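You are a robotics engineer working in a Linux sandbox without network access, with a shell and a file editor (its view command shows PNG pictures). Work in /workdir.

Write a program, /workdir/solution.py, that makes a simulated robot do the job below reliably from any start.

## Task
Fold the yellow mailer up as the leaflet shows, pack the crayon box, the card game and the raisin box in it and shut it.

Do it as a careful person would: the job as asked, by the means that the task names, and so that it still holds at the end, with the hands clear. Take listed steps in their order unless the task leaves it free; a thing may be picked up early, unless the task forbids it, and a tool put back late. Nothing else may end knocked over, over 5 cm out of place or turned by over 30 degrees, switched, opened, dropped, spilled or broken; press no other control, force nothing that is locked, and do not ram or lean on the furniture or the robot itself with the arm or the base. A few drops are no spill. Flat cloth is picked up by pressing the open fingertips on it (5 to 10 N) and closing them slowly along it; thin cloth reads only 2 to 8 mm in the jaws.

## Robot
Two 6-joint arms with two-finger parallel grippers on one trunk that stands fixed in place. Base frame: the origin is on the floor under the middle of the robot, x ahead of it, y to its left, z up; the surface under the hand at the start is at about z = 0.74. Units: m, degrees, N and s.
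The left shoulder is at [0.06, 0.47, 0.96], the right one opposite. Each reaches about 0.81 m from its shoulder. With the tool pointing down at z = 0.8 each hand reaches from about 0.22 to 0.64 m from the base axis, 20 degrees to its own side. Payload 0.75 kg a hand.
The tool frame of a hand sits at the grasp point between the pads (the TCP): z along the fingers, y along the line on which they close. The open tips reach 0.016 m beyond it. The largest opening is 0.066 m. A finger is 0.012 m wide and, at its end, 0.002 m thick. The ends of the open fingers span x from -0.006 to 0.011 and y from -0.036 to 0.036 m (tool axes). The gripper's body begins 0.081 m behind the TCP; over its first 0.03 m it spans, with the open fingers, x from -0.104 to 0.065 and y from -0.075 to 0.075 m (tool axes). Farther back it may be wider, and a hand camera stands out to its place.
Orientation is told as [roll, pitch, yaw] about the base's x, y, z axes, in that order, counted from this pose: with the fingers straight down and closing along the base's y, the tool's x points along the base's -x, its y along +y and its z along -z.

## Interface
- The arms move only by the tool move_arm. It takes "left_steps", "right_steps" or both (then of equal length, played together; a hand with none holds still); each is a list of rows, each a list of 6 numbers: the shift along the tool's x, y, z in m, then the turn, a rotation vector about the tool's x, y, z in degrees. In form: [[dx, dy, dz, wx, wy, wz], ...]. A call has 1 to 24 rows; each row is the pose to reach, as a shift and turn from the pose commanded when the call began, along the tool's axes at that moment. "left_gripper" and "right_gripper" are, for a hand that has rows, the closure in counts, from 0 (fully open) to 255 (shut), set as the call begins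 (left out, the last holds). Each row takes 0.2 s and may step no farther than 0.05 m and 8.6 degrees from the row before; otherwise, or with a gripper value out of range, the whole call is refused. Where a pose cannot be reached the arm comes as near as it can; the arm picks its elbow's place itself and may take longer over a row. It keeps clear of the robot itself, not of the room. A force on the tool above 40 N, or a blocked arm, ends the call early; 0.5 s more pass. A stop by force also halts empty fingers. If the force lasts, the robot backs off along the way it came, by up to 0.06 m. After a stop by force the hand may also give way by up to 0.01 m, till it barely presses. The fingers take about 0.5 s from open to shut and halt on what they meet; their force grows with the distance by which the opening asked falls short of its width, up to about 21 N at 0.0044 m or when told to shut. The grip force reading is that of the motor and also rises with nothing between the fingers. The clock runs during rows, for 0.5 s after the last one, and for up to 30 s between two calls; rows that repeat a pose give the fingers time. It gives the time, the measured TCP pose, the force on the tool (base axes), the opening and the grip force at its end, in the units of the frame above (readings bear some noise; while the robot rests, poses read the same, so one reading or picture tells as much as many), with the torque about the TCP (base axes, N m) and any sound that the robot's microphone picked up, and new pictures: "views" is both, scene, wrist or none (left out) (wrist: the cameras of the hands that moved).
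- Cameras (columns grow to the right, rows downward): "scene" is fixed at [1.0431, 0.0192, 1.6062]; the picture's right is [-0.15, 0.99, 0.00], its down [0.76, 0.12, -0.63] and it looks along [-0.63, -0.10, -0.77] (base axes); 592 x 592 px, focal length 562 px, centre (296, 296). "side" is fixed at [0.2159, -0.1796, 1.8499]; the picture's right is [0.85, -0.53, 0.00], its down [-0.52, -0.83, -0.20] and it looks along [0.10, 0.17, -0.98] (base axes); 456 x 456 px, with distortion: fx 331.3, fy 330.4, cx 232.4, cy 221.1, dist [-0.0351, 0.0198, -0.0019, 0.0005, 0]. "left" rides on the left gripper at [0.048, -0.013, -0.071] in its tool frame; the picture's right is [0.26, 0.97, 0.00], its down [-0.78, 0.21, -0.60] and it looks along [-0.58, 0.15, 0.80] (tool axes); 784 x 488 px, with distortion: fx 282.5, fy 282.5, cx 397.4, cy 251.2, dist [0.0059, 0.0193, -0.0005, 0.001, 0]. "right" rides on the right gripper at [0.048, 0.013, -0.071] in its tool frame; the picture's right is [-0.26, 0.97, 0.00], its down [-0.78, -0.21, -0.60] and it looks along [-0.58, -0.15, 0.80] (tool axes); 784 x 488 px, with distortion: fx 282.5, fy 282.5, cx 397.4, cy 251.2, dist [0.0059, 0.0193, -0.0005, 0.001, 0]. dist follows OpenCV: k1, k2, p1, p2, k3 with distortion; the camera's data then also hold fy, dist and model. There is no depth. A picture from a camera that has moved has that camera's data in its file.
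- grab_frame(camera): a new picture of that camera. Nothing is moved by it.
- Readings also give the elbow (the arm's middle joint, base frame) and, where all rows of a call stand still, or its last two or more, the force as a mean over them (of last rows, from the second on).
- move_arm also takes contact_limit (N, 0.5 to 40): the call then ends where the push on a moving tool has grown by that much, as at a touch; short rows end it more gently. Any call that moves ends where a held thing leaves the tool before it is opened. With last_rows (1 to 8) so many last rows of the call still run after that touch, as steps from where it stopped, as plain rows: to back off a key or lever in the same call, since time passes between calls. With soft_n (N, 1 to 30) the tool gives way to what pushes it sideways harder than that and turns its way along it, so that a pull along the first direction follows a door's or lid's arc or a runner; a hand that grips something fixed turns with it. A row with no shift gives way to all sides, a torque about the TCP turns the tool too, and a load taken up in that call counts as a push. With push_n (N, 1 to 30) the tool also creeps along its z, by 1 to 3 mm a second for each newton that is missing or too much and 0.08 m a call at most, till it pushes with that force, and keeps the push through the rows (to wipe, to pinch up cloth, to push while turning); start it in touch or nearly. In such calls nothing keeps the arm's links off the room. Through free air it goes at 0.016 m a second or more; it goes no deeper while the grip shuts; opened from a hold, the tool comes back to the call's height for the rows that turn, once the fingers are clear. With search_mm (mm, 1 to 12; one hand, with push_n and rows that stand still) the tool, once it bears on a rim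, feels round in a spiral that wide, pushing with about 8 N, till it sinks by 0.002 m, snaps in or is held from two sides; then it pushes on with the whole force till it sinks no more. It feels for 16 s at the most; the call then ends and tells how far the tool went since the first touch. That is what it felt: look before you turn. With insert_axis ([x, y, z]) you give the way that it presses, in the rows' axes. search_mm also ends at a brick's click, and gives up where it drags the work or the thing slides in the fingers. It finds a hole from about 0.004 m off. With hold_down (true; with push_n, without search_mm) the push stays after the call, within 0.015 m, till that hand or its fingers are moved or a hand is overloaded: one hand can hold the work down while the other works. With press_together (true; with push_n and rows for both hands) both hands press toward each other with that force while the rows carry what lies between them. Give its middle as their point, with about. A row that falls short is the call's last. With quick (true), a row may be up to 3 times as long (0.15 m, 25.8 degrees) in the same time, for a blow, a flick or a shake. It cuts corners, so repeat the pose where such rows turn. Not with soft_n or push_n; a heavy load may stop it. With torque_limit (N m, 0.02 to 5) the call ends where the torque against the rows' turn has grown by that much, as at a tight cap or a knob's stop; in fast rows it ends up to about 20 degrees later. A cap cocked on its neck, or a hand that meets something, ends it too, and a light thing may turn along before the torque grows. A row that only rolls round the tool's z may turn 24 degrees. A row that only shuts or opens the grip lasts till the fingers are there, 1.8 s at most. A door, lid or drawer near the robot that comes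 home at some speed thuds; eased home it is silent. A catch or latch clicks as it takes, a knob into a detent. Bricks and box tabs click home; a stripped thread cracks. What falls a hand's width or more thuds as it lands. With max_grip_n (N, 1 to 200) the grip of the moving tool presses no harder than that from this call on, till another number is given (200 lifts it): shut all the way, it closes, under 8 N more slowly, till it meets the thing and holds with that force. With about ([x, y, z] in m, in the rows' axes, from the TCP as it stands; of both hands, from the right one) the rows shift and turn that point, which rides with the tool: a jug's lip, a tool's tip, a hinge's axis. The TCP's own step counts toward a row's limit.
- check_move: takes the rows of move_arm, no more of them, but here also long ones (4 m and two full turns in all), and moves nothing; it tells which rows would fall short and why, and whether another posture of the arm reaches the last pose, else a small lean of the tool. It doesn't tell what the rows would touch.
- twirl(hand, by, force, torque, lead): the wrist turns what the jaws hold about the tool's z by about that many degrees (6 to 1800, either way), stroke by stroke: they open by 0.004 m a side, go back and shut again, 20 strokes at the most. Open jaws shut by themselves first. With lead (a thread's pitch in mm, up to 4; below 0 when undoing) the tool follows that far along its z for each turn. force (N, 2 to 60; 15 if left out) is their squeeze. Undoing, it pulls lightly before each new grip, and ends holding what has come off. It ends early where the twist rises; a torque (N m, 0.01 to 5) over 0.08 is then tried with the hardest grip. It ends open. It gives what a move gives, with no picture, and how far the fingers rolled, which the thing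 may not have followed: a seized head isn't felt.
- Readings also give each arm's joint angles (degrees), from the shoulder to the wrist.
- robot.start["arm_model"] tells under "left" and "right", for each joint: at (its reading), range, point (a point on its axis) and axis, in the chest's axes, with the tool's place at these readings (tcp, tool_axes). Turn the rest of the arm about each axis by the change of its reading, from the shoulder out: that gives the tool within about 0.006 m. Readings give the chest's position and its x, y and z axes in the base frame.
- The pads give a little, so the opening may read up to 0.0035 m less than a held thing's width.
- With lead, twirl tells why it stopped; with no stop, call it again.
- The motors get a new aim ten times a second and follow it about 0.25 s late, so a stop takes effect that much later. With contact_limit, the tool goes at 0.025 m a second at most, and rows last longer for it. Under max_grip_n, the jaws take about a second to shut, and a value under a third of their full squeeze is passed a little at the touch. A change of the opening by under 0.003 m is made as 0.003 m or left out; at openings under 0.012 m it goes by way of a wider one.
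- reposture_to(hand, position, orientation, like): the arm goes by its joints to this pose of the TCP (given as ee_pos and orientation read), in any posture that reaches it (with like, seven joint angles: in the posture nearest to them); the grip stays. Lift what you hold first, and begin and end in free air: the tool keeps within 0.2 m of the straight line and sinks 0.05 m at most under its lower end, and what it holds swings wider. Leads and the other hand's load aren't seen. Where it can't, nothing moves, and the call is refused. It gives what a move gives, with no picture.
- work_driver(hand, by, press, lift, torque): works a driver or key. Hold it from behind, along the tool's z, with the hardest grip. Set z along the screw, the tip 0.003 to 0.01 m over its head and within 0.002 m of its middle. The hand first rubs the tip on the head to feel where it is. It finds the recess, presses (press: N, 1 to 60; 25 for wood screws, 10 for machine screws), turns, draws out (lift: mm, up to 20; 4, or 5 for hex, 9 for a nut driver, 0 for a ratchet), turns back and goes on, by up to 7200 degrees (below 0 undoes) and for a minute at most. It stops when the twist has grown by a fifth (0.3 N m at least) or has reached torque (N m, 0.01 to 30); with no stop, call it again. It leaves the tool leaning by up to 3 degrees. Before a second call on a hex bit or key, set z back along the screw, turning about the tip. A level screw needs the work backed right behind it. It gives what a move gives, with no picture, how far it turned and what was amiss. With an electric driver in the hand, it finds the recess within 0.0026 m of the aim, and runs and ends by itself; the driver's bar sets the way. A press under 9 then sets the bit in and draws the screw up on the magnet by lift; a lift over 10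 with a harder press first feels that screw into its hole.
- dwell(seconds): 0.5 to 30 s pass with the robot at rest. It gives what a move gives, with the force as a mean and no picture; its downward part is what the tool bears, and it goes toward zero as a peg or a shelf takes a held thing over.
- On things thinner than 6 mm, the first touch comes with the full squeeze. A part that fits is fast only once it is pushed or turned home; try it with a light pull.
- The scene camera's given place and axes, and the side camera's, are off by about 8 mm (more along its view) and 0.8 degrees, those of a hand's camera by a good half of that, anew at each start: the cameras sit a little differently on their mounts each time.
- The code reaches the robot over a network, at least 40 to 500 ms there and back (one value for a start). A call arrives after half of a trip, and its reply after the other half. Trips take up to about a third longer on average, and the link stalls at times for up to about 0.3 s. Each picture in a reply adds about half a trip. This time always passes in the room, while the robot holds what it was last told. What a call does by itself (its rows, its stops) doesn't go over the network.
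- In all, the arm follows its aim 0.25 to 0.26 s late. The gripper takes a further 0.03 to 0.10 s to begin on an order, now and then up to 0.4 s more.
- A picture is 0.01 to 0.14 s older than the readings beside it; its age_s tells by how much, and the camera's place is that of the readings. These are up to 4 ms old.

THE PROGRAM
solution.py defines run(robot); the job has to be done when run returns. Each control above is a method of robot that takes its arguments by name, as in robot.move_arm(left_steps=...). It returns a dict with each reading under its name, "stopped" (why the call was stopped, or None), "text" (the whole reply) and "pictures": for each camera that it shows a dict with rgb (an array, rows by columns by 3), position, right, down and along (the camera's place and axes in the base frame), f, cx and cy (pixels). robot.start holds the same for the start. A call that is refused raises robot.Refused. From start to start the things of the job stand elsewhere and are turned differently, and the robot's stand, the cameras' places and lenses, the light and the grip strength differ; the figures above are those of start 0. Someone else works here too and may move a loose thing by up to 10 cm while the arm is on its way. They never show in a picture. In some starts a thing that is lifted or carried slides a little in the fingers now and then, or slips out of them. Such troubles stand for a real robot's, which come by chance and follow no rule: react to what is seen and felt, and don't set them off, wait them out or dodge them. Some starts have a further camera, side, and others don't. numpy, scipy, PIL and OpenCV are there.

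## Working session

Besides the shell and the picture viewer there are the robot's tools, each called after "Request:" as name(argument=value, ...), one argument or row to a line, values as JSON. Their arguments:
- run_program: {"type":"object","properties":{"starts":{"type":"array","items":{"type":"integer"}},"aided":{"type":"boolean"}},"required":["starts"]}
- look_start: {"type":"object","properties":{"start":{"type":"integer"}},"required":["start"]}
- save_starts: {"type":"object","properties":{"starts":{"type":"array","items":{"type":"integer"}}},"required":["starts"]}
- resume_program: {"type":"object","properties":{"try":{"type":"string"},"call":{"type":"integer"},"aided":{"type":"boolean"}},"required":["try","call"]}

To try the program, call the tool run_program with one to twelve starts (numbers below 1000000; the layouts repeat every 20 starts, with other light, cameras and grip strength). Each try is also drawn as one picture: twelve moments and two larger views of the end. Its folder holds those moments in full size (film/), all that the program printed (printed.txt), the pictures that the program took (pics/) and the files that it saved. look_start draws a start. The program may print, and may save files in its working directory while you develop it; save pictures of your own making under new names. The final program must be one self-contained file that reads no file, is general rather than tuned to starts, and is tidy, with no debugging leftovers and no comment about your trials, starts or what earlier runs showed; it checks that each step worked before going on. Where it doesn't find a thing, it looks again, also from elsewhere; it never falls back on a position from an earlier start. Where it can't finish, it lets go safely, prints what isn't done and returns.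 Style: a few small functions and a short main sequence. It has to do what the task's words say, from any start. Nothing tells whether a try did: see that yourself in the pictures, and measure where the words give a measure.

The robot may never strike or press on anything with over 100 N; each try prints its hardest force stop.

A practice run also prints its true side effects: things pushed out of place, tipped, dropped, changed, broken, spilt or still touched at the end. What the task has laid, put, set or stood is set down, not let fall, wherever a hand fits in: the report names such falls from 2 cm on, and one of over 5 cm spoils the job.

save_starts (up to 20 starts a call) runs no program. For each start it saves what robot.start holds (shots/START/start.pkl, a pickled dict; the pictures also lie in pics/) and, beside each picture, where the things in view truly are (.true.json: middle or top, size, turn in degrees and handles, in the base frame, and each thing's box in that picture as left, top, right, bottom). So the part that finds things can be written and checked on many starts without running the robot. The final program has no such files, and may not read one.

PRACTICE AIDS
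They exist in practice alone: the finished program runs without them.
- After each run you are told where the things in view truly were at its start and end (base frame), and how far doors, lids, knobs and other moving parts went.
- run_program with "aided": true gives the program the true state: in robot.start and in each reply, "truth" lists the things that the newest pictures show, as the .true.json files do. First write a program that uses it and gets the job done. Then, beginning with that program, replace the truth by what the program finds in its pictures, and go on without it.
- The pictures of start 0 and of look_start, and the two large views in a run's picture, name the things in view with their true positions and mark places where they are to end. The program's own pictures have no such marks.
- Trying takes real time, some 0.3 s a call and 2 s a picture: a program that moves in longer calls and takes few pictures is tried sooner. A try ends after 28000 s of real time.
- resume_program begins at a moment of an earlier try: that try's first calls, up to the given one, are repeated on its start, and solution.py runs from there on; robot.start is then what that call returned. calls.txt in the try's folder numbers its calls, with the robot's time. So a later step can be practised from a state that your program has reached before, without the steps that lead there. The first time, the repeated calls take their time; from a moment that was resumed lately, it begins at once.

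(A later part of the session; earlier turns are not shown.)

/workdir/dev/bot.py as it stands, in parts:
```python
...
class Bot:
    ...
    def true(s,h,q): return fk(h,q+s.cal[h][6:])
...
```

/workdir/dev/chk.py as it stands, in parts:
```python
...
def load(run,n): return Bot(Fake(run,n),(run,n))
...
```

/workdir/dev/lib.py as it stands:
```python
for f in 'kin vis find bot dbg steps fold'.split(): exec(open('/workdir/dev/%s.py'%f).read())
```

```bash
cd /workdir/dev; cat fold.py steps.py dbg.py chk.py
```

```text
def other(h): return HANDS[h=='left']
def cs(a): return np.array([np.cos(np.radians(a)),np.sin(np.radians(a))])
def hold(b,h,u,v,lean=15,back=0,turn=0,force=11):
    T=b.tip(h,(u,v,3),lean,back,turn)
    fly(b,{h:raised(T,.11)},grip={h:0})
    b.move({h:[raised(T,.02),raised(T,.005),raised(T,-.0015)]},hold=1)
    b.move({h:b.at(h)},hold=1,push={h:(0,0,-force)})
def let_go(b,h,dz=.05): b.move({h:[b.at(h),raised(b.at(h),dz)]},step=.02)
def pry(b,h,hinge,out,length,first,side=1,**tilt):
    """starts a flat flap by the friction of one finger on its edge; gives the finger's pose for a place out from the hinge and up"""
    out=np.r_[out,0]; at=lambda r,z,gap=60:b.tip(h,np.r_[hinge,z]+r*out,finger=side*gap/2,**tilt)
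    fly(b,{h:at(length+7,90)},grip={h:.06}); b.move({h:at(length+7,15)},free=True)
    for stages in (((np.linspace(0,first,5)[1:],0,4.5),),(((10,20,30),0,4),((40,50),1,2.5),((62,75),6,0))):
        b.move({h:at(length+7,-1.5)},step=.012,hold=1)
        z=b.where(h,side*30)[2]
        b.move({h:at(length,z)},step=.004,hold=1,push={h:b.force(h,-4.5*out-[0,0,3])})
        print('  pry',h,'z %.1f'%z,np.round(b.r[h+'_contact_force']),(b.where(h,side*30)-np.r_[hinge,0]-length*out).round(1))
        for angles,short,force in stages:
            b.move({h:[at(*((length-short)*cs(a)+[0,z])) for a in angles]},step=.006,push={h:b.force(h,-force*out)})
        rep(b,'  a%d'%angles[-1])
        if len(stages)==1: b.move({h:[at(length+8,length*cs(first)[1]),at(length+8,10)]},step=.015)
    return at
def fold_back_ear(b,h):
    at=pry(b,h,(94.8,85),(1,0),52.2,30,lean=10)
    b.move({h:[at(6,35,45),at(-16,33,30)]},grip={h:.03},step=.012,hold=1); rep(b,'115')
def ear_grip(b,h,wall,ear,slant,finger=0): return b.tip(h,(129,86,1.5),90,0,0,finger,slant,'back_ear',back_wall=wall,back_ear=ear)
def raise_back(b,h,far):
    """turns the back wall up by its ear and, half way, slides the box out from the robot"""
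    k=other(h); crank=lambda *angles:[ear_grip(b,h,a,75,43) for a in angles]
    b.move({h:crank(0)},step=.012,turn=7,hold=1)
    b.move({},grip={h:0},hold=2); print('pinch',b.r[h+'_width'],b.r[h+'_finger_force'])
    b.move({h:crank(14,28,42,55)},step=.01); rep(b,'55')
    shift=pose(b.frame()[:3,1]*far); b.box['x']+=shift[0,3]; b.box['y']+=shift[1,3]
    b.move({h:crank(55),k:shift@b.at(k)},step=.015,hold=1,push={k:b.force(k,(0,2,-3))}); rep(b,'slid')
    b.move({h:crank(68,80,92),k:b.at(k)},step=.01,hold=1,push={k:(0,0,-8)}); rep(b,'92')
    b.move({h:crank(75,55,38)},step=.012)
    b.move({},grip={h:.03},hold=2)
    b.move({h:b.at(h)@pose([0,0,-.05])})
def fold_front(b,h):
    at=pry(b,h,(28,-56.5),(0,-1),64.5,30,-1,back=10,turn=90)
    b.move({h:[at(8,46,50),at(-27,43,40)]},grip={h:.04},step=.012,hold=1); rep(b,'120')
    b.move({h:[at(15,50,40),at(42,55,40),at(42,90,40)]},step=.02)
def fold_front_ear(b,h):
    fly(b,{h:b.tip(h,(130,-116,85))},grip={h:0})
    b.move({h:[b.tip(h,(u,v,z)) for u,v,z in ((130,-116,28),(131,-85,28),(124,-58,30),(104,-44,34),(82,-42,34))]},step=.015,hold=1); rep(b,'ear')
    b.move({h:[b.tip(h,p) for p in ((105,-46,36),(135,-60,45),(150,-60,85))]},step=.02)
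def fold_side(b,h):
    at=pry(b,h,(166.7,0),(1,0),66,50,lean=10)
    for way in (((0,45),(-14,38)),((-26,42),(-38,51)),((-52,55),(-67,52)),((-80,48),)):
        b.move({h:[at(*p,50) for p in way]},grip={h:.05},step=.012,hold=1); rep(b,'side%d'%way[-1][0])
    b.move({h:[at(-50,55,50),at(-10,60,50),at(5,135,50)]},step=.02)
def side_pose(h,x,y,z,head,lean,roll):
    """a pose told for the right hand, mirrored for the left"""
    m=-SIDE[h]; return pose([x,m*y,z],aim(m*head,lean,m*roll))
LOOK=(.33,-.2,.92,80,25,75)
SURVEY=[(.33,-.25,.95,85,28,-30),(.42,-.14,.84,110,40,0),(.30,-.14,.84,30,10,-100),(.42,-.17,.85,120,45,90),(.30,-.15,.84,85,30,90),
        (.29,-.15,.87,10,20,-20),(.36,-.14,.84,60,5,130),LOOK]
def both(spec): return {h:side_pose(h,*spec) for h in HANDS}
def fly(b,ways,**kw): return b.move(ways,swing=True,free=True,step=.045,turn=8,**kw)
def survey(b):
    views=[]
    for spec in SURVEY: views+=views_of(fly(b,both(spec),hold=1,views='wrist'))
    fixed=b.grab(*[c for c in ('scene','side') if c in b.robot.start['pictures']])
    b.box=find_blank(views+fixed,b.cal)
    b.box=fit(views+fixed,b.box,dict(x=20,y=20,z=2,yaw=5),b.cal,HANDS+tuple(v.name for v in fixed),(30,20,12,8,5,3,3))
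    b.note()
def look_flat(b):
    views=views_of(fly(b,both(LOOK),hold=1,views='wrist'))
    b.box=fit(views,dict(find_blank(views,b.cal),z=b.box['z']),dict(x=20,y=20,yaw=5),b.cal); b.note()
def shoulder(h): return np.array([.06,.47*SIDE[h],.96])
def pressing(h,p,lean=15):
    d=p-shoulder(h); return tip_at(p,aim(np.degrees(np.arctan2(d[1],d[0])),lean,-90*SIDE[h]))
def wrap(a): return (a+180)%360-180
def raised(T,dz): return pose([0,0,dz])@T
def slide(b,x,y,yaw):
    """drags the flat blank towards this place with a fingertip of each hand"""
    turn=wrap(yaw-b.box['yaw']); A=b.frame(); inner=cv2.erode((LABEL>=0).astype('u1'),np.ones((35,35)))
    uv=np.argwhere(inner[::15,::15])[:,::-1]*15-300; P=np.c_[uv,np.full(len(uv),3)]/1e3
    for part in np.array([1,.75,.5,.3])*min(1,55/max(abs(turn),1)):
        way=[pose(A[:3,3]+t*np.array([x-A[0,3],y-A[1,3],0]),rot('z',b.box['yaw']+t*turn)) for t in np.linspace(0,part,5)]
        Q=np.array([apply(T,P) for T in way]); cost={}
        for h in HANDS:
            far=np.linalg.norm((Q-shoulder(h))[...,:2],axis=-1).max(0)
            cost[h]=((Q[...,:2]-[.33,.15*SIDE[h]])**2).sum(-1).max(0)+(far>.58)+(Q[...,0].min(0)<.255)+(Q[...,0].max(0)>.48)
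        total=cost['left'][:,None]+cost['right']+((Q[:,:,None,1]-Q[:,None,:,1]).min(0)<.17)
        if total.min()<1: break
    else: raise Trouble('the blank is out of reach')
    tracks={h:Q[:,k] for h,k in zip(HANDS,np.unravel_index(total.argmin(),total.shape))}
    ways={h:[pressing(h,p) for p in tracks[h]] for h in HANDS}
    fly(b,{h:raised(ways[h][0],.025) for h in HANDS},grip={h:0 for h in HANDS})
    b.move({h:raised(ways[h][0],-.003) for h in HANDS},step=.012,hold=1)
    print('touch',[((b.at(h)-ways[h][0])[:3,3]*1e3).round(1) for h in HANDS])
    pull={h:tracks[h][-1]-tracks[h][0] for h in HANDS}
    b.move({h:[raised(T,-.001) for T in ways[h][1:]] for h in HANDS},step=.02,hold=1,push={h:1.5*pull[h]/(np.linalg.norm(pull[h])+.005)+[0,0,-4] for h in HANDS})
    print('lag',[((b.at(h)-ways[h][-1])[:3,3]*1e3).round(1) for h in HANDS],'aim',way[-1][:2,3],b.box['yaw']+part*turn)
    b.move({h:[b.at(h),raised(b.at(h),.03)] for h in HANDS},step=.015)
def square(b,x,y):
    for _ in range(8):
        if np.hypot(b.box['x']-x,b.box['y']-y)<.01 and abs(wrap(b.box['yaw']+90))<3: return
        slide(b,x,y,-90); look_flat(b); print(fmt(b.box),'true',fmt(true_box(b)))
    raise Trouble('the blank would not be squared up')
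import copy
def truth(r): return {x['name'].replace('yellow mailer ',''):x for x in (r.get('truth') or [])}
SHORT={'front':'front wall','back':'back wall','lid':'lid','tuck':'tuck flap'}
for _h in HANDS:
    SHORT.update({_h+' '+a:_h+' '+b for a,b in (('front ear','front ear'),('back ear','back ear'),('wing','lid wing'),('outer','outer wall'),('top','wall top'),('inner','inner wall'))})
def abbr(n): return ''.join(w[0] for w in n.split()).upper() if ' ' in n else n
def true_box(b):
    T=truth(b.r); out={n:T[k]['now'] for n,k in SHORT.items() if k in T}
    if 'yellow mailer' in T: m=T['yellow mailer']; out.update(x=m['centre'][0],y=m['centre'][1],yaw=m['yaw'],tilt=m['tilt'])
    return out
def fmt(t): return ' '.join('%s=%.0f'%(abbr(n),t[n]) for n in CREASES if abs(t.get(n,0))>.6)+' | %.0f %.0f %.0f t%s'%(t.get('x',0)*1e3,t.get('y',0)*1e3,t.get('yaw',0),t.get('tilt',''))
def rep(b,tag,cams=('side',)):
    b.grab(*cams)
    print(b.n,tag,fmt(true_box(b)),' '.join('%s%s'%(h[0],b.lag(h).round(0).astype(int)) for h in HANDS))
def use_truth(b):
    t=true_box(b); t.pop('tilt',0); o=b.mem.setdefault('shift',{k:b.box[k]-t[k] for k in ('x','y')})
    b.box.update(t); b.box['x']+=o['x']; b.box['y']+=o['y']; b.note()
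from scipy.spatial import cKDTree
def _box(x,y,z,d=8):
    g=np.stack(np.meshgrid(*[np.linspace(a,b,max(2,int((b-a)/d)+1)) for a,b in (x,y,z)]),-1).reshape(-1,3)
    return g[(np.isclose(g,[x[0],y[0],z[0]])|np.isclose(g,[x[1],y[1],z[1]])).any(1)]
def hand_parts(h,w):
    w=w*500; f=[]
    for z in np.arange(-14,-81,-6):
        a=min(6+.38*(16-z),27); t=min(2+.31*(16-z),24)
        f+=[(x,s*(w+y),z) for x in np.linspace(-a,a,6) for y in (0,t/2,t) for s in (1,-1)]
    P={'fing':np.array(f),'rail':_box((-35,35),(-75,75),(-111,-81)),'d405':_box((-104,-35),(-23,23),(-125,-81)),
       'cam':_box((32,65),(-13*SIDE[h]-15,-13*SIDE[h]+15),(-95,-64)),'wrist':_box((-35,35),(-35,35),(-235,-111),12)}
    return {k:v/1e3 for k,v in P.items()}
_G=np.argwhere(LABEL[::4,::4]>=0)[:,::-1]*4; _GL=LABEL[_G[:,1],_G[:,0]]
def clear(poses,grips,box,lim=10):
    F,_=frames(box); C=np.zeros((len(_G),3))
    for i,T in enumerate(F.values()): C[_GL==i]=apply(T,np.c_[(_G[_GL==i]-300)/1e3,np.zeros((_GL==i).sum())])
    tree=cKDTree(C); names=list(PANELS); out=[]; W={h:{k:apply(T,v) for k,v in hand_parts(h,grips[h]).items()} for h,T in poses.items()}
    for h in W:
        for k,P in W[h].items():
            d,i=tree.query(P); j=d.argmin()
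            if d[j]*1e3<lim and (k!='fing' or d[j]<.004): out.append('%s.%s~%s:%.0f'%(h[0],k,abbr(names[_GL[i[j]]]),d[j]*1e3))
            if k!='fing' and P[:,2].min()<.765: out.append('%s.%s~table:%.0f'%(h[0],k,P[:,2].min()*1e3-740))
            d=np.hypot(np.maximum(P[:,0]-.175,0),np.maximum(P[:,2]-.833,0)).min()*1e3
            if d<lim: out.append('%s.%s~plate:%.0f'%(h[0],k,d))
            d=(P[:,2]-.75-np.clip(P[:,0]-.56,-1,.3)*.9)[P[:,0]>.55]
            if len(d) and d.min()<.01: out.append('%s.%s~board'%(h[0],k))
    if len(W)==2:
        d=cKDTree(np.vstack(list(W['left'].values()))).query(np.vstack(list(W['right'].values())))[0].min()*1e3
        if d<30: out.append('hands:%.0f'%d)
    return ' '.join(out)
def rep(b,tag,cams=('side',)):
    b.grab(*cams); t=true_box(b); box={**b.box,**{k:v for k,v in t.items() if k in CREASES}}
    print(b.n,tag,fmt(t),' '.join('%s%s'%(h[0],b.lag(h).round(0).astype(int)) for h in HANDS),clear({h:b.at(h) for h in HANDS},b.grip,box))
exec(open('/workdir/dev/lib.py').read())
class Fake:
    def __init__(s,run,n): s.start=[x for x in pickle.load(open('/workdir/runs/%s/log.pkl'%run,'rb')) if x['n']<=n][-1]['r']
def load(run,n): return Bot(Fake(run,n),(run,n))
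def show(b,poses,grips,**ang):
    box={**b.box,**{k.replace('_',' '):v for k,v in ang.items()}}
    print({h[0]:(None if ik(h,T) is None else ik(h,T).round(0)) for h,T in poses.items()},clear(poses,grips,box,12))
def card_tree(box):
    F,_=frames(box); C=np.zeros((len(_G),3))
    for i,T in enumerate(F.values()): C[_GL==i]=apply(T,np.c_[(_G[_GL==i]-300)/1e3,np.zeros((_GL==i).sum())])
    return cKDTree(C)
def cloud(h,T,w,skip=0):
    P=np.vstack(list(hand_parts(h,w).values())); return apply(T,P[P[:,2]<-skip])
def room(P):
    d=np.hypot(np.maximum(P[:,0]-.175,0),np.maximum(P[:,2]-.833,0)).min()
    return min(d,((P[:,2]-.75-(P[:,0]-.56)*.9)*.74+(P[:,0]<.55)).min())
def B(b,**ang): return {**b.box,**{k.replace('_',' '):v for k,v in ang.items()}}
def best_holder(b,h,cases,us=(0,20,40,60,75),vs=(-40,-20,0,20,40),leans=(0,15,30),backs=(-10,0,10,20),turns=range(-180,180,20),n=4):
    """cases: (box, other hand's pose, its opening)"""
    trees=[card_tree(c[0]) for c in cases]; oth=cKDTree(np.vstack([cloud(other(h),c[1],c[2]) for c in cases])); out=[]
    P0=np.vstack(list(hand_parts(h,0).values())); P0=P0[P0[:,2]<-.02][::3]; C=cKDTree(np.vstack([t.data for t in trees]))
    for u in us:
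     for v in vs:
      for l in leans:
       for k in backs:
        for t in turns:
            T=b.tip(h,(u,v,3),l,k,t); q=ik(h,T)
            if q is None or (q<LIM[:,0]+12).any() or (q>LIM[:,1]-12).any() or q[4]<15: continue
            P=apply(T,P0); s=(room(P)*1e3,C.query(P,distance_upper_bound=.04)[0].min()*1e3,oth.query(P,distance_upper_bound=.06)[0].min()*1e3-10)
            out.append((min(s)-.1*(l+abs(k))-.05*u,(u,v,l,k,t),np.round(s),q.round(0)))
    out.sort(key=lambda x:-x[0])
    for o in out[:n]: print(*o[1:])
```

```bash
cd /workdir/dev; cat kin.py vis.py find.py
```

```text
import numpy as np, cv2, pickle, os
from scipy.spatial.transform import Rotation as Rot
np.set_printoptions(precision=4,suppress=True,linewidth=170)
HANDS=('left','right')
SIDE={'left':1.0,'right':-1.0}
DOWN=np.diag([-1.0,1.0,-1.0])
def rot(axis,deg):
    a=np.radians(deg); c,s=np.cos(a),np.sin(a)
    if axis=='x': return np.array([[1,0,0],[0,c,-s],[0,s,c]])
    if axis=='y': return np.array([[c,0,s],[0,1,0],[-s,0,c]])
    return np.array([[c,-s,0],[s,c,0],[0,0,1]])
def pose(p,R=None):
    T=np.eye(4); T[:3,3]=p
    if R is not None: T[:3,:3]=R
    return T
def inv(T): return pose(-T[:3,:3].T@T[:3,3],T[:3,:3].T)
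def apply(T,P): return np.asarray(P,float)@T[:3,:3].T+T[:3,3]
def rotvec(R): return Rot.from_matrix(R).as_rotvec(degrees=True)
def from_rpy(o): return Rot.from_euler('xyz',o,degrees=True).as_matrix()@DOWN
def to_rpy(R): return Rot.from_matrix(R@DOWN).as_euler('xyz',degrees=True)
def read_pose(r,h): return pose(r[h+'_ee_pos'],from_rpy(r[h+'_orientation']))
def read_q(r,h):
    q=r[h+'_joint angles']; s=SIDE[h]
    return np.array([-s*q[0],q[1],q[3],-s*q[4],q[5],-s*q[6]])
WRIST_TO_TCP=0.1997
TOOL=np.array([[0,0,1.],[0,1,0],[-1,0,0]])
def fk(h,q,chain=False):
    S=np.array([0.06,0.47*SIDE[h],0.96])
    R1=rot('z',q[0]); R2=R1@rot('y',q[1]); E=S+R2@[0.06,0,0.3]
    R3=R2@rot('y',q[2]-90); W=E+R3@[0.3,0,0]
    R4=R3@rot('x',q[3]); R5=R4@rot('y',q[4]); R6=R5@rot('x',q[5])
    T=pose(W+R6[:,0]*WRIST_TO_TCP,R6@TOOL)
    if chain: return T,[S,S,E,W,W,W],[R1[:,2],R1[:,1],R1[:,1],R3[:,0],R4[:,1],R5[:,0]]
    return T
def jac(h,q):
    T,P,A=fk(h,q,True)
    return np.array([np.r_[np.cross(a,T[:3,3]-p),a] for p,a in zip(P,A)]).T
LIM=np.array([[-175,175],[-104,70],[2,178],[-175,175],[-105,126],[-175,175]])
def ik(h,T):
    S=np.array([0.06,0.47*SIDE[h],0.96]); d=T[:3,3]-T[:3,2]*WRIST_TO_TCP-S
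    r=np.hypot(d[0],d[1]); L=np.linalg.norm(d); a=np.hypot(.06,.3); b=0.3
    if L>a+b-1e-4: return None
    up=np.arctan2(r,d[2])-np.arccos((a*a+L*L-b*b)/(2*a*L))
    bend=np.pi-np.arccos((a*a+b*b-L*L)/(2*a*b)); off=np.arctan2(.06,.3)
    q=np.degrees([np.arctan2(d[1],d[0]),up-off,bend+off])
    M=(rot('z',q[0])@rot('y',q[1]+q[2]-90)).T@T[:3,:3]@TOOL.T
    return np.r_[q,np.degrees([np.arctan2(M[1,0],-M[2,0]),np.arccos(np.clip(M[0,0],-1,1)),np.arctan2(M[0,1],M[0,2])])]
def reachable(h,T,m=3):
    q=ik(h,T)
    return q is not None and np.all(q>LIM[:,0]+m) and np.all(q<LIM[:,1]-m) and q[2]>22
def lerp(A,B,t):
    w=rotvec(A[:3,:3].T@B[:3,:3])
    return pose(A[:3,3]+t*(B[:3,3]-A[:3,3]),A[:3,:3]@Rot.from_rotvec(w*t,degrees=True).as_matrix())
def aim(head,lean,roll=0.0):
    """tool leaning by lean from straight down so that the tip leads towards azimuth head; roll 0 has the fingers side by side, hand camera underneath"""
    return rot('z',head)@rot('y',-lean)@DOWN@rot('z',roll)
def ik_near(h,T,q0):
    q=ik(h,T)
    if q is None: return None
    alt=q+[0,0,0,180,-2*q[4],180]; best=None
    for c in (q,alt):
        c=c.copy(); c[[3,5]]=q0[[3,5]]+(c[[3,5]]-q0[[3,5]]+180)%360-180
        if best is None or np.abs(c-q0).sum()<np.abs(best-q0).sum(): best=c
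    return best
def path_ok(h,poses,q0,m=2):
    for T in poses:
        q=ik_near(h,T,q0)
        if q is None or np.any(q<LIM[:,0]+m) or np.any(q>LIM[:,1]-m) or np.abs(q-q0).max()>40: return False
        q0=q
    return True
PLAY=np.array([0.12,0.83,0.45,0.33,0.28,0.35])
SAG=np.array([0,0.24,-0.22,1.3,0.6,9.0])
def sag(h,q):
    T,P,A=fk(h,q,True); S,E,W=P[0],P[2],P[3]; G=W+T[:3,2]*0.08
    loads=[((S+E)/2,7.8,2),((E+W)/2,5.9,4),(G,8.8,6),(G-T[:3,0]*0.06,1.5,6)]
    return SAG*np.array([sum(np.cross(p-P[j],[0,0,-w])@A[j] for p,w,n in loads if j<n) for j in range(6)])
def tip_at(p,R,off=(0,0,0.016)): return pose(np.asarray(p)-R@np.asarray(off),R)
def counts(w): return int(np.clip(round(255*(1-w/0.066)),0,255))
STIFF=np.array([50,265,227,10,37,10.])
from scipy.ndimage import map_coordinates
TABLE=0.74
def mirror(P): return P+[(-u,v) for u,v in P[::-1]]
def panels():
    ear=[(94.8,59),(143,59),(147,63),(147,103),(122,117.5),(94.8,119)]
    out={'base':(None,(0,0),(0,1),mirror([(98.3,-56.5),(98.3,56.5)])),
         'front':('base',(0,-56.5),(0,-1),mirror([(4,-111.5),(9,-115),(11,-121),(94.8,-121),(94.8,-56.5)])),
         'back':('base',(0,56.5),(0,1),mirror([(94.8,56.5),(94.8,121.7)])),
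         'lid':('back',(0,121.7),(0,1),mirror([(88,121.7),(88,231)])),
         'tuck':('lid',(0,231),(0,1),mirror([(82,231),(82,266),(80.5,275),(76,283.5),(68,288),(60,289.4)]))}
    for h,s in (('left',-1),('right',1)):
        for name,parent,u,outline in (
            ('front ear','front',94.8,[(u,-v) for u,v in ear]),('back ear','back',94.8,ear),
            ('wing','lid',87,[(87,125),(96.5,126.2),(109.5,132),(123,144),(142.5,170),(142.5,204.2),(87,224.3)]),
            ('outer','base',98.3,[(98.3,-57.5),(163.4,-57.5),(163.4,57.5),(98.3,57.5)]),
            ('top',h+' outer',163.4,[(163.4,-53.5),(170,-53.5),(170,53.5),(163.4,53.5)]),
            ('inner',h+' top',170,[(170,-53.5),(232.8,-50.5),(232.8,50.5),(170,53.5)])):
            out[h+' '+name]=(parent,(s*u,0),(s,0),[(s*u,v) for u,v in outline])
    return out
PANELS=panels(); CREASES=list(PANELS)[1:]
def outline_points():
    rows=[]; label=np.full((600,600),-1,'i2')
    for i,(_,_,_,P) in enumerate(PANELS.values()):
        P=np.array(P,float); cv2.fillPoly(label,[np.round(P+300).astype('i4')],i)
        sense=np.sign(cv2.contourArea(P.astype('f4'),True))
        for a,b in zip(P,np.roll(P,-1,0)):
            L=np.linalg.norm(b-a); t=(b-a)/max(L,1e-9)
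            rows+=[np.r_[i,(a+t*s)/1e3,0,sense*t[1],-sense*t[0],0] for s in np.arange(3,L-2,4)]
    rows=np.array(rows)
    return rows[:,0].astype(int),rows[:,1:4],rows[:,4:],label
EDGE_PANEL,EDGE_POINT,EDGE_OUT,LABEL=outline_points()
def screw(axis,point,deg):
    R=Rot.from_rotvec(np.asarray(axis)*deg,degrees=True).as_matrix()
    return pose(point-R@point,R)
def frames(box):
    """mid-plane frame and crease of each panel"""
    F={'base':pose([box['x'],box['y'],box['z']],rot('z',box['yaw']))}; axes={}
    for n in CREASES:
        parent,p,d,_=PANELS[n]; a=np.array([d[1],-d[0],0.]); p=np.r_[p,0]/1e3
        F[n]=F[parent]@screw(a,p,box[n]); axes[n]=(F[parent][:3,:3]@a,apply(F[parent],p))
    return F,axes
def chain(n): return [] if n=='base' else chain(PANELS[n][0])+[n]
CARRIES={c:np.array([c in chain(n) for n in PANELS]) for c in CREASES}
class View:
    def __init__(s,name,pic,q=None):
        s.name,s.q=name,q; s.K=np.array([[pic['f'],0,pic['cx']-.5],[0,pic.get('fy',pic['f']),pic['cy']-.5],[0,0,1]])
        s.rgb=cv2.undistort(np.ascontiguousarray(pic['rgb']),s.K,np.array(pic.get('dist',[0]*5),float))
        U,_,V=np.linalg.svd(np.array([pic['right'],pic['down'],pic['along']]).T); s.told=pose(pic['position'],U@V)
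        f=cv2.GaussianBlur(s.rgb.astype('f4'),(0,0),.7); s.yellow=np.minimum(f[...,0],f[...,1])-f[...,2]; s.light=f.sum(-1)
    def place(s,cal):
        x=cal[s.name]; C=s.told@pose(x[:3]/1e3,Rot.from_rotvec(x[3:6],degrees=True).as_matrix())
        s.C=C if s.q is None else fk(s.name,s.q+x[6:])@inv(fk(s.name,s.q))@C
    def project(s,P):
        Q=apply(inv(s.C),P)@s.K.T
        return Q[...,:2]/np.maximum(Q[...,2:],1e-4)
    def rays(s,px): return np.c_[px,np.ones(len(px))]@np.linalg.inv(s.K).T@s.C[:3,:3].T
    def sample(s,im,px): return map_coordinates(im,[px[...,1],px[...,0]],order=1)
def hits(view,F,px):
    """whether the rays through these pixels meet the card"""
    D=view.rays(px); hit=np.zeros(len(px),bool)
    for i,T in enumerate(F.values()):
        o=apply(inv(T),view.C[:3,3]); d=D@T[:3,:3]; t=-o[2]/(d[:,2]+1e-12)
        uv=np.clip(np.round((o[:2]+t[:,None]*d[:,:2])*1e3+300),0,599).astype(int)
        hit|=(t>0)&(LABEL[uv[:,1],uv[:,0]]==i)
    return hit
def edges(view,F,reach):
    """silhouette points of the model and how far off the yellow ends in the picture"""
    T=np.array(list(F.values()))[EDGE_PANEL]; R=T[:,:3,:3]; up=R[:,:,2]
    P=np.einsum('nij,nj->ni',R,EDGE_POINT)+T[:,:3,3]; out=np.einsum('nij,nj->ni',R,EDGE_OUT)
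    m=np.cross(np.cross(up,out),P-view.C[:3,3]); m*=np.sign((m*out).sum(1))[:,None]/np.linalg.norm(m,axis=1)[:,None]
    P=P+up*.0015*np.sign((m*up).sum(1))[:,None]; p=view.project(P); H,W=view.light.shape
    n=m@view.C[:3,:2]; n/=np.linalg.norm(n,axis=1)[:,None]; gain=((view.project(P+m*1e-3)-p)*n).sum(1)
    i=np.flatnonzero((apply(inv(view.C),P)[:,2]>.03)&(p>5).all(1)&(p<[W-5,H-5]).all(1))
    i=i[~hits(view,F,p[i]+3*n[i])&~hits(view,F,p[i]+(3+reach*gain[i,None]/2)*n[i])]
    L=np.clip(reach*gain[i],2.5,40); s=np.arange(-44,44.1,.5)[None if reach>5 else slice(56,121)].ravel()
    G=p[i,None]+s[None,:,None]*n[i,None]; y=view.sample(view.yellow,G); b=view.sample(view.light,G)
    g=(y[:,5:-9]-y[:,9:-5])*((y[:,:-14]>.17*(b[:,:-14]+30))&(y[:,14:]<.12*(b[:,14:]+30))&(b[:,14:]>.55*b[:,:-14]))
    s=s[7:-7]; k=np.argmax(g*np.exp(-.5*(s/L[:,None])**2)*(np.abs(s)<1.5*L[:,None]),1); j=np.arange(len(i))
    w=np.maximum(y[:,5:-9]-y[:,9:-5],0)**2*(np.abs(s-s[k,None])<1.6)
    ok=(g[j,k]>8)&(np.abs(s[k])<1.5*L); d=(w*s).sum(1)/(w.sum(1)+1e-9); i=i[ok]
    return P[i],m[i],d[ok]/gain[i],gain[i],EDGE_PANEL[i]
CAL_SD={'hand':np.array([4,4,4,.5,.5,.5,.5,.3,.3,1.5,1.5,1.5]),'fixed':np.array([8,8,12,.8,.8,.8])}
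def lever(P,m,axis,point): return np.cross(axis,P-point).__mul__(m).sum(1)*17.453
def fit(views,box,sd,cal,tune=(),reaches=(20,12,8,5,3,3),info=None):
    """Gauss-Newton fit of the box entries named in sd, and of the cameras named in tune, to the yellow outline (mm, degrees)"""
    keys=list(sd); box=dict(box); unit=np.array([1e-3 if k in tuple('xyz') else 1 for k in keys])
    at={c:len(keys)+sum(len(cal[k]) for k in tune[:i]) for i,c in enumerate(tune)}
    prior=np.concatenate([[sd[k] for k in keys]]+[CAL_SD['hand' if c in HANDS else 'fixed'] for c in tune])**-2.0
    x=np.concatenate([np.zeros(len(keys))]+[cal[c] for c in tune]); start=np.array([box[k] for k in keys])
    for reach in reaches:
        F,axes=frames(box); A=np.diag(prior); g=-prior*x; seen=[]
        for v in views:
            v.place(cal); P,m,d,gain,panel=edges(v,F,reach); J=np.zeros((len(P),len(x)))
            for j,k in enumerate(keys):
                J[:,j]=m[:,'xyz'.index(k)] if k in tuple('xyz') else lever(P,m,[0,0,1],F['base'][:3,3]) if k=='yaw' else lever(P,m,*axes[k])*CARRIES[k][panel]
            own=-np.column_stack([m@v.C[:3,:3]]+[lever(P,m,a,v.C[:3,3]) for a in v.C[:3,:3].T])
            if v.name in tune:
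                j=at[v.name]; J[:,j:j+6]=own
                if v.q is not None: J[:,j+6:j+12]=-np.column_stack([lever(P,m,a,p) for p,a in zip(*fk(v.name,v.q,True)[1:])])
            noise=np.hypot(np.hypot(.6/gain,.6),reach/6); w=.2/noise**2/(1+(d/(1.5*noise))**2)
            B=own.T@(own*w[:,None])+np.diag(np.array([.4]*3+[.08]*3)**-2); X=J.T@(own*w[:,None])@np.linalg.inv(B)
            A+=J.T@(J*w[:,None])-X@(own.T@(J*w[:,None])); g+=J.T@(w*d)-X@(own.T@(w*d)); seen.append((d,panel,P,m,gain))
        x=x+np.linalg.solve(A,g); box.update(zip(keys,start+x[:len(keys)]*unit))
        for c in tune: cal[c]=x[at[c]:at[c]+len(cal[c])]
    if info is not None: info.update(seen=seen,sd=np.sqrt(np.diag(np.linalg.inv(A))))
    return box
def flat(x,y,yaw): return dict({c:0.0 for c in CREASES},x=x,y=y,z=TABLE+.0015,yaw=yaw)
def new_cal(): return {'left':np.zeros(12),'right':np.zeros(12),'scene':np.zeros(6),'side':np.zeros(6)}
def views_of(r): return [View(c,p,read_joints(r,c) if c in HANDS else None) for c,p in r['pictures'].items()]
def draw(v,box,cal,reach=3):
    v.place(cal); F,_=frames(box); im=v.rgb.copy()
    for n,T in F.items():
        P=apply(T,np.c_[np.array(PANELS[n][3])/1e3,np.zeros(len(PANELS[n][3]))])
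        if (apply(inv(v.C),P)[:,2]>.02).all(): cv2.polylines(im,[np.round(v.project(P)*8).astype('i4')],True,(0,0,255),1,cv2.LINE_AA,3)
    P,m,d,gain,_=edges(v,F,reach)
    for p in v.project(P+m*d[:,None]/1e3): im[int(np.clip(p[1]+.5,0,im.shape[0]-1)),int(np.clip(p[0]+.5,0,im.shape[1]-1))]=(255,0,0)
    return im
GRID=0.005
GX,GY=np.meshgrid(np.arange(-.1,.9,GRID),np.arange(-.7,.7,GRID),indexing='ij')
def from_above(view,cal,height):
    """pixels of the table grid at this height, and which of them lie in the picture"""
    view.place(cal); P=np.stack([GX,GY,0*GX+height],-1); px=view.project(P)
    return px,(apply(inv(view.C),P)[...,2]>.03)&(view.sample(view.light,px)>10)
def find_blank(views,cal):
    votes=np.zeros(GX.shape,'f4'); seen=np.zeros(GX.shape,'f4')
    for v in views:
        px,ok=from_above(v,cal,TABLE+.003); y=v.sample(v.yellow,px); b=v.sample(v.light,px); card=ok&(y>.17*(b+30))
        if card.sum()<50: continue
        bare=ok&~card&(b>.9*np.median(b[card])); votes+=card*1.-bare; seen+=card|bare
    votes/=np.maximum(seen,1); a=np.arange(-62,63)*GRID*1e3; P=np.stack(np.meshgrid(a,a,indexing='ij'),-1); best=(-1,)
    for yaw in range(-180,180,4):
        uv=np.clip(np.round(P@rot('z',yaw)[:2,:2]+300),0,599).astype(int); shape=(LABEL[uv[...,1],uv[...,0]]>=0).astype('f4')
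        score=cv2.filter2D(votes,-1,2*shape-cv2.dilate(shape,np.ones((9,9))),borderType=cv2.BORDER_CONSTANT)/shape.sum()
        k=np.unravel_index(score.argmax(),score.shape); best=max(best,(score[k],GX[k],GY[k],yaw))
    return flat(*best[1:]) if best[0]>.3 else None
```

```bash
cd /workdir; ls runs/025_start16 runs/025_start16/film; tail -40 runs/025_start16/printed.txt | cut -c1-260; cat dev/e1.py; ls v | head -50
```

```text
runs/025_start16:
calls.txt
film
film.png
log.pkl
pics
printed.txt
solution.py

runs/025_start16/film:
00_160s.png
01_171s.png
02_191s.png
03_192s.png
04_215s.png
05_227s.png
06_255s.png
07_270s.png
08_285s.png
09_301s.png
10_322s.png
11_323s.png
  pry right z 1.8 [-10.  -8.   9.] [1.6 4.  1.8]
117   a30 front=1 back=30 LBE=54 LW=-1 | 381 1 -86 t0 l[4 2 0] r[10 29  3] 
  pry right z 1.9 [-8. -9.  9.] [ 7.  18.5  1.9]
124   a75 back=30 LBE=54 LW=-1 RBE=54 | 384 2 -84 t0 l[5 3 0] r[ 0 -1 -1] 
126 120 back=30 LBE=54 RBE=54 | 384 2 -84 t0 l[5 3 0] r[0 0 0] hands:23
128 front back=30 lid=-1 LBE=54 LW=-1 | 384 2 -84 t0 l[4 4 0] r[ 0 -2 -1] 
132 ear back=30 LBE=54 RBE=54 | 384 2 -84 t0 l[4 3 0] r[ 0 -2  0] 
  pry right z -0.1 [ -8. -14.  12.] [ 0.5 -0.4  0.3]
139   a50 back=30 LBE=54 RBE=54 RT=10 RI=53 | 384 3 -84 t0 l[5 4 0] r[-9  1  9] 
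  pry right z -0.1 [ -4. -11.   8.] [-3.8 -0.5  0.6]
146   a75 back=30 LBE=54 RBE=54 RO=10 RT=11 RI=49 | 384 3 -84 t0 l[5 4 0] r[ 5  1 -2] 
148 side-14 back=30 LBE=54 RBE=54 RT=11 RI=103 | 384 3 -84 t0 l[5 4 0] r[ 4  3 -1] 
150 side-38 back=30 LBE=54 RBE=54 RO=10 RT=10 RI=116 | 384 3 -84 t0 l[5 4 0] r[ 7  3 -2] 
152 side-67 back=25 LBE=54 RBE=76 RO=31 RT=10 RI=121 | 384 3 -84 t0 l[5 4 0] r[3 4 8] 
154 side-80 back=24 LBE=54 RBE=98 RO=52 RT=10 RI=120 | 384 3 -84 t0 l[5 4 0] r[-4  3 12] 
161 half LBE=54 LW=-1 RBE=55 RO=21 RT=1 RI=68 | 384 4 -84 t0 l[-2 -1  0] r[ 1  1 -1] 
165 held back=26 lid=-1 LBE=54 RBE=55 RO=21 RT=1 RI=68 | 385 3 -84 t0 l[-2 -1  0] r[ 2 -1 -1] 
168 ear back=26 LBE=54 RBE=55 RO=21 RT=1 RI=68 | 384 3 -84 t0 l[0 1 2] r[ 2 -2 -1] hands:27
  pry left z 1.0 [-6. 13. 10.] [-2.2  0.2  1.4]
175   a50 back=26 LBE=54 LT=18 LI=39 RBE=55 RO=21 RT=1 RI=68 | 385 -1 -84 t0 l[-8  1  6] r[ 5 -2 -1] 
  pry left z 1.0 [-5.  5.  4.] [-11.8  -4.8   1.5]
182   a75 back=26 LBE=54 LO=10 LT=18 LI=40 RBE=55 RO=21 RT=1 RI=68 | 385 -1 -84 t0 l[ 4  2 -1] r[ 5 -2 -1] 
184 side-14 back=26 LBE=54 LO=2 LT=20 LI=84 RBE=55 RO=21 RT=1 RI=68 | 385 -1 -84 t0 l[5 4 0] r[ 5 -2 -1] 
186 side-38 back=26 LBE=54 LO=12 LT=18 LI=105 RBE=55 RO=21 RT=1 RI=68 | 385 -1 -84 t0 l[ 5  4 -1] r[ 5 -2 -1] 
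188 side-67 back=22 LBE=71 LO=28 LT=17 LI=115 RBE=55 RO=21 RT=1 RI=68 | 385 -1 -84 t0 l[2 4 8] r[ 5 -2 -1] hands:28
190 side-80 back=21 LBE=92 LO=48 LT=16 LI=114 RBE=55 RO=21 RT=1 RI=68 | 385 -1 -84 t0 l[-5  3 13] r[ 5 -2 -1] hands:21
197 all LBE=54 LW=-1 LO=18 LT=8 LI=64 RBE=55 RO=21 RT=1 RI=68 | 384 -3 -84 t0 l[-1  1 -1] r[ 1  0 -1] 
HIGH=(.36,-.2,.96,80,25,75)
def peek(b,tag):
    fly(b,both(HIGH),hold=1); rep(b,tag,('side','scene','left','right')); use_truth(b)
def run(robot):
    b=Bot(robot,('024_start16',107))
    try:
        b.grab('scene'); use_truth(b); b.box.update(back=29)
        hold(b,'left',68,10,22,0,80); fold_front(b,'right'); use_truth(b); rep(b,'front'); fold_front_ear(b,'right'); fold_side(b,'right')
        let_go(b,'left',.12); peek(b,'half')
        hold(b,'right',50,30,20,0,-120); rep(b,'held'); fold_front_ear(b,'left'); fold_side(b,'left')
        let_go(b,'right',.12); peek(b,'all')
    finally: b.save()
a.png
o.png
ortho.py
scene0.png
scene1.png
scene2.png
scene3.png
```

View /workdir/start0/pics/000_scene.png

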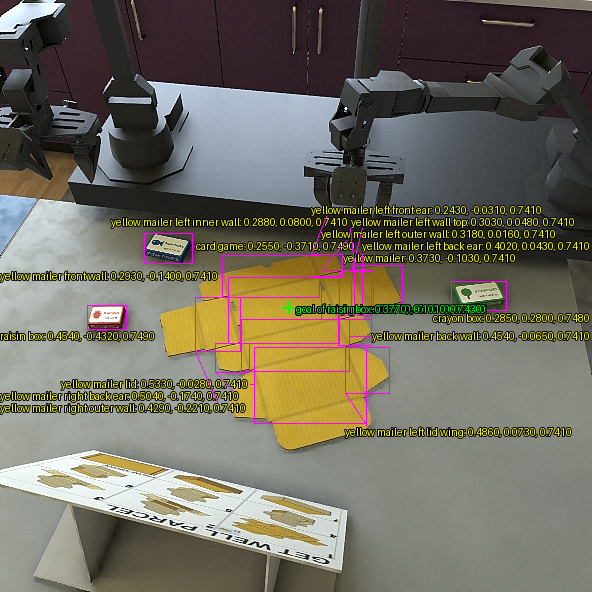

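View /workdir/runs/025_start16/film.png

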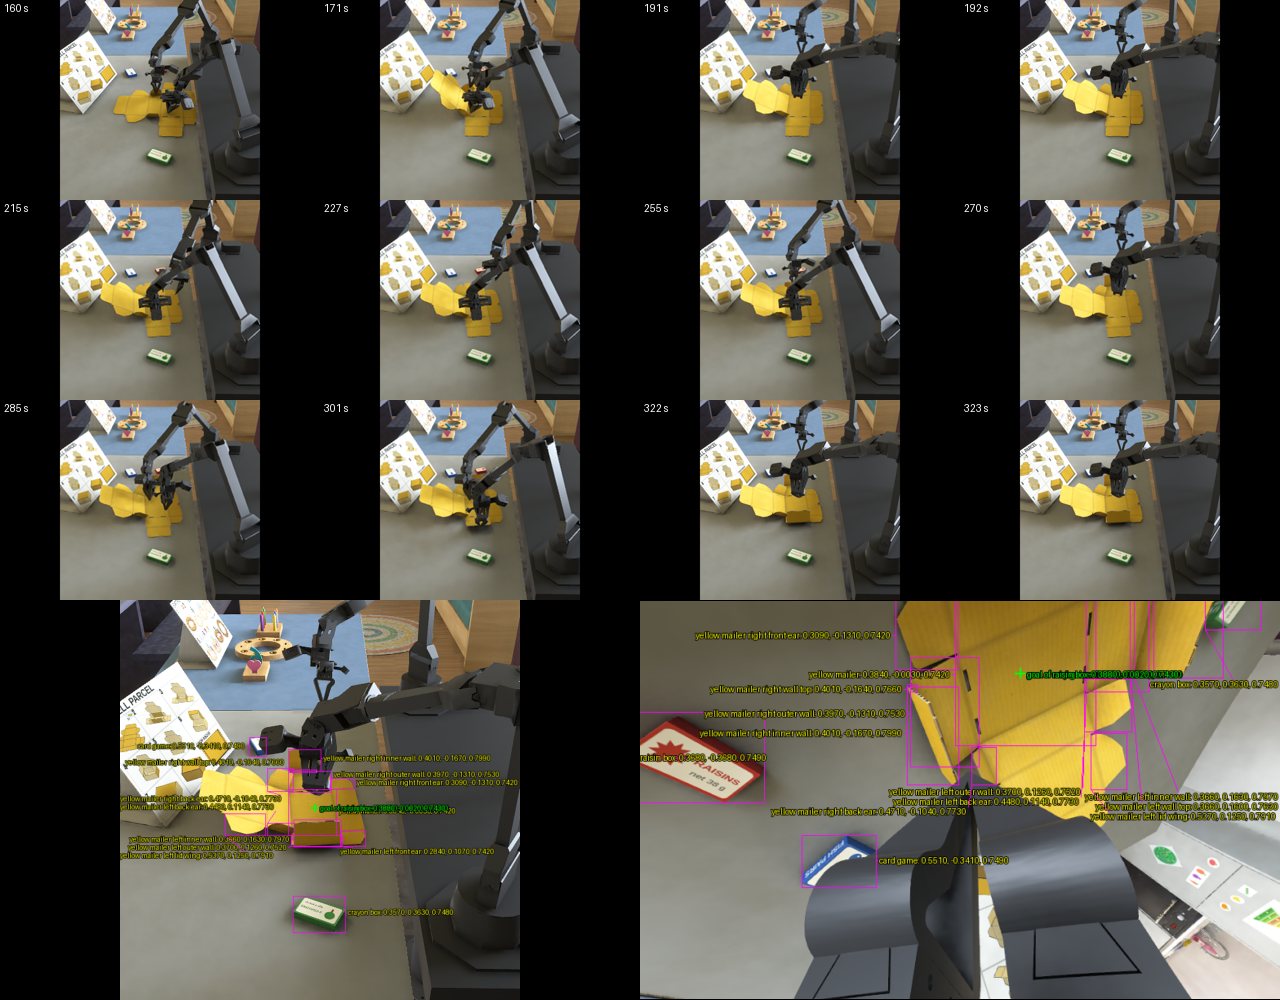

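```bash
cd /workdir; ls shots/0 shots/0/pics; python3 -c "
import json
d=json.load(open('shots/0/pics/000_scene.true.json'))
for x in (d if isinstance(d,list) else d.get('things',d)): print(json.dumps(x)[:420])
" | head -30; cat v/ortho.py | head -30; cat dev/lib.py dev/mont dev/last
```

```text
shots/0:
pics
start.pkl

shots/0/pics:
000_left.json
000_left.png
000_left.true.json
000_right.json
000_right.png
000_right.true.json
000_scene.json
000_scene.png
000_scene.true.json
000_side.json
000_side.png
000_side.true.json
{"name": "yellow mailer", "centre": [0.373, -0.103, 0.741], "size": [0.196, 0.113, 0.003], "yaw": -65.0, "tilt": 0, "foot_top_z": [0.74, 0.743], "box": [228, 277, 339, 343]}
{"name": "crayon box", "centre": [0.285, 0.28, 0.748], "size": [0.092, 0.05, 0.017], "yaw": 108.0, "tilt": 0, "foot_top_z": [0.74, 0.757], "box": [451, 281, 506, 310]}
{"name": "yellow mailer inside", "top": [0.377, -0.101, 0.743], "size": [0.152, 0.086], "yaw": -65.0}
{"name": "card game", "centre": [0.255, -0.371, 0.749], "size": [0.085, 0.054, 0.018], "yaw": 83.0, "tilt": 0, "foot_top_z": [0.74, 0.758], "box": [144, 233, 192, 263]}
{"name": "raisin box", "centre": [0.454, -0.432, 0.749], "size": [0.062, 0.044, 0.018], "yaw": 100.0, "tilt": 0, "foot_top_z": [0.74, 0.758], "box": [87, 305, 126, 329]}
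{"name": "yellow mailer left outer wall", "centre": [0.318, 0.016, 0.741], "moves": "turns", "axis": [0.91, 0.42, 0.0], "pivot": [0.332, -0.014, 0.741], "now": -0.0, "shut_open": [90.0, 0.0], "box": [321, 270, 371, 319]}
{"name": "yellow mailer left back ear", "centre": [0.402, 0.043, 0.741], "handles": [[0.39, 0.059, 0.741]], "moves": "turns", "axis": [0.91, 0.42, 0.0], "pivot": [0.414, 0.021, 0.741], "now": 0.0, "shut_open": [90.0, 0.0], "box": [338, 315, 371, 345]}
{"name": "yellow mailer left wall top", "centre": [0.303, 0.048, 0.741], "moves": "turns", "axis": [0.91, 0.42, 0.0], "pivot": [0.304, 0.045, 0.741], "now": 0.0, "shut_open": [90.0, 0.0], "box": [351, 271, 373, 311]}
{"name": "yellow mailer left inner wall", "centre": [0.288, 0.08, 0.741], "handles": [[0.277, 0.102, 0.741]], "moves": "turns", "axis": [0.91, 0.42, 0.0], "pivot": [0.301, 0.051, 0.741], "now": 0.0, "shut_open": [90.0, 0.0], "box": [354, 265, 402, 310]}
{"name": "yellow mailer left front ear", "centre": [0.243, -0.031, 0.741], "handles": [[0.238, -0.012, 0.741]], "moves": "turns", "axis": [0.91, 0.42, 0.0], "pivot": [0.252, -0.055, 0.741], "now": -0.0, "shut_open": [90.0, 0.0], "box": [311, 254, 342, 276]}
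{"name": "yellow mailer back wall", "centre": [0.454, -0.065, 0.741], "moves": "turns", "axis": [0.42, -0.91, 0.0], "pivot": [0.425, -0.079, 0.741], "now": -0.0, "shut_open": [90.0, 0.0], "box": [241, 319, 349, 371]}
{"name": "yellow mailer left lid wing", "centre": [0.486, 0.073, 0.741], "handles": [[0.486, 0.099, 0.741]], "moves": "turns", "axis": [0.91, 0.42, 0.0], "pivot": [0.495, 0.05, 0.741], "now": 0.0, "shut_open": [90.0, 0.0], "box": [345, 347, 389, 393]}
{"name": "yellow mailer front wall", "centre": [0.293, -0.14, 0.741], "moves": "turns", "axis": [-0.42, 0.91, 0.0], "pivot": [0.322, -0.127, 0.741], "now": 0.0, "shut_open": [90.0, 0.0], "box": [222, 255, 319, 297]}
{"name": "yellow mailer lid", "centre": [0.533, -0.028, 0.741], "moves": "turns", "axis": [0.42, -0.91, 0.0], "pivot": [0.483, -0.051, 0.741], "now": -0.0, "shut_open": [90.0, 0.0], "box": [254, 347, 366, 423]}
{"name": "yellow mailer right back ear", "centre": [0.504, -0.174, 0.741], "handles": [[0.508, -0.193, 0.741]], "moves": "turns", "axis": [-0.91, -0.42, 0.0], "pivot": [0.495, -0.151, 0.741], "now": 0.0, "shut_open": [90.0, 0.0], "box": [215, 343, 249, 372]}
{"name": "yellow mailer right outer wall", "centre": [0.429, -0.221, 0.741], "moves": "turns", "axis": [-0.91, -0.42, 0.0], "pivot": [0.415, -0.192, 0.741], "now": -0.0, "shut_open": [90.0, 0.0], "box": [195, 297, 240, 351]}
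import pickle,numpy as np,cv2,json,glob
def proj(p,P):
    d=P-p['position']
    z=d@p['along']; x=d@p['right']/z; y=d@p['down']/z
    if 'dist' in p:
        k1,k2,p1,p2,k3=p['dist']; r2=x*x+y*y
        g=1+k1*r2+k2*r2*r2+k3*r2**3
        x,y=x*g+2*p1*x*y+p2*(r2+2*x*x), y*g+p1*(r2+2*y*y)+2*p2*x*y
    u=p['f']*x+p['cx']; v=p.get('fy',p['f'])*y+p['cy']
    u=np.where(z>0,u,-1)
    return u,v
def ortho(p,x0=0.0,x1=0.9,y0=-0.6,y1=0.6,res=0.0025,z=0.742):
    X,Y=np.meshgrid(np.arange(x1,x0,-res),np.arange(y1,y0,-res),indexing='ij')
    u,v=proj(p,np.stack([X,Y,np.full_like(X,z)],-1))
    return cv2.remap(p['rgb'],u.astype('f4'),v.astype('f4'),cv2.INTER_CUBIC)
if __name__=='__main__':
    ims=[]
    for s in range(20):
        st=pickle.load(open(f'shots/{s}/start.pkl','rb'))
        im=ortho(st['pictures']['side']).copy()
        cv2.putText(im,str(s),(5,25),0,1,(255,0,0),2)
        ims.append(im)
    W=np.vstack([np.hstack(ims[i*4:i*4+4]) for i in range(5)])
    cv2.imwrite('v/o.png',W[...,::-1])
for f in 'kin vis find bot dbg steps fold'.split(): exec(open('/workdir/dev/%s.py'%f).read())
#!/usr/bin/env python3
# mont cols scale files...
import sys
from PIL import Image, ImageDraw
c=int(sys.argv[1]); k=float(sys.argv[2]); fs=sys.argv[3:]
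ims=[Image.open(f).convert('RGB') for f in fs]; ims=[i.resize((int(i.width*k),int(i.height*k)),Image.LANCZOS) for i in ims]
w=max(i.width for i in ims); h=max(i.height for i in ims)
W=Image.new('RGB',(w*c,h*((len(ims)+c-1)//c)))
for n,(i,f) in enumerate(zip(ims,fs)):
    ImageDraw.Draw(i).text((3,3),f.split('/')[-1],fill=(255,0,0)); W.paste(i,((n%c)*w,(n//c)*h))
W.save('/workdir/v/a.png')
#!/bin/bash
cd /workdir/runs; d=$(ls -d * | tail -1); echo $d; cat $d/printed.txt | cut -c1-220
```

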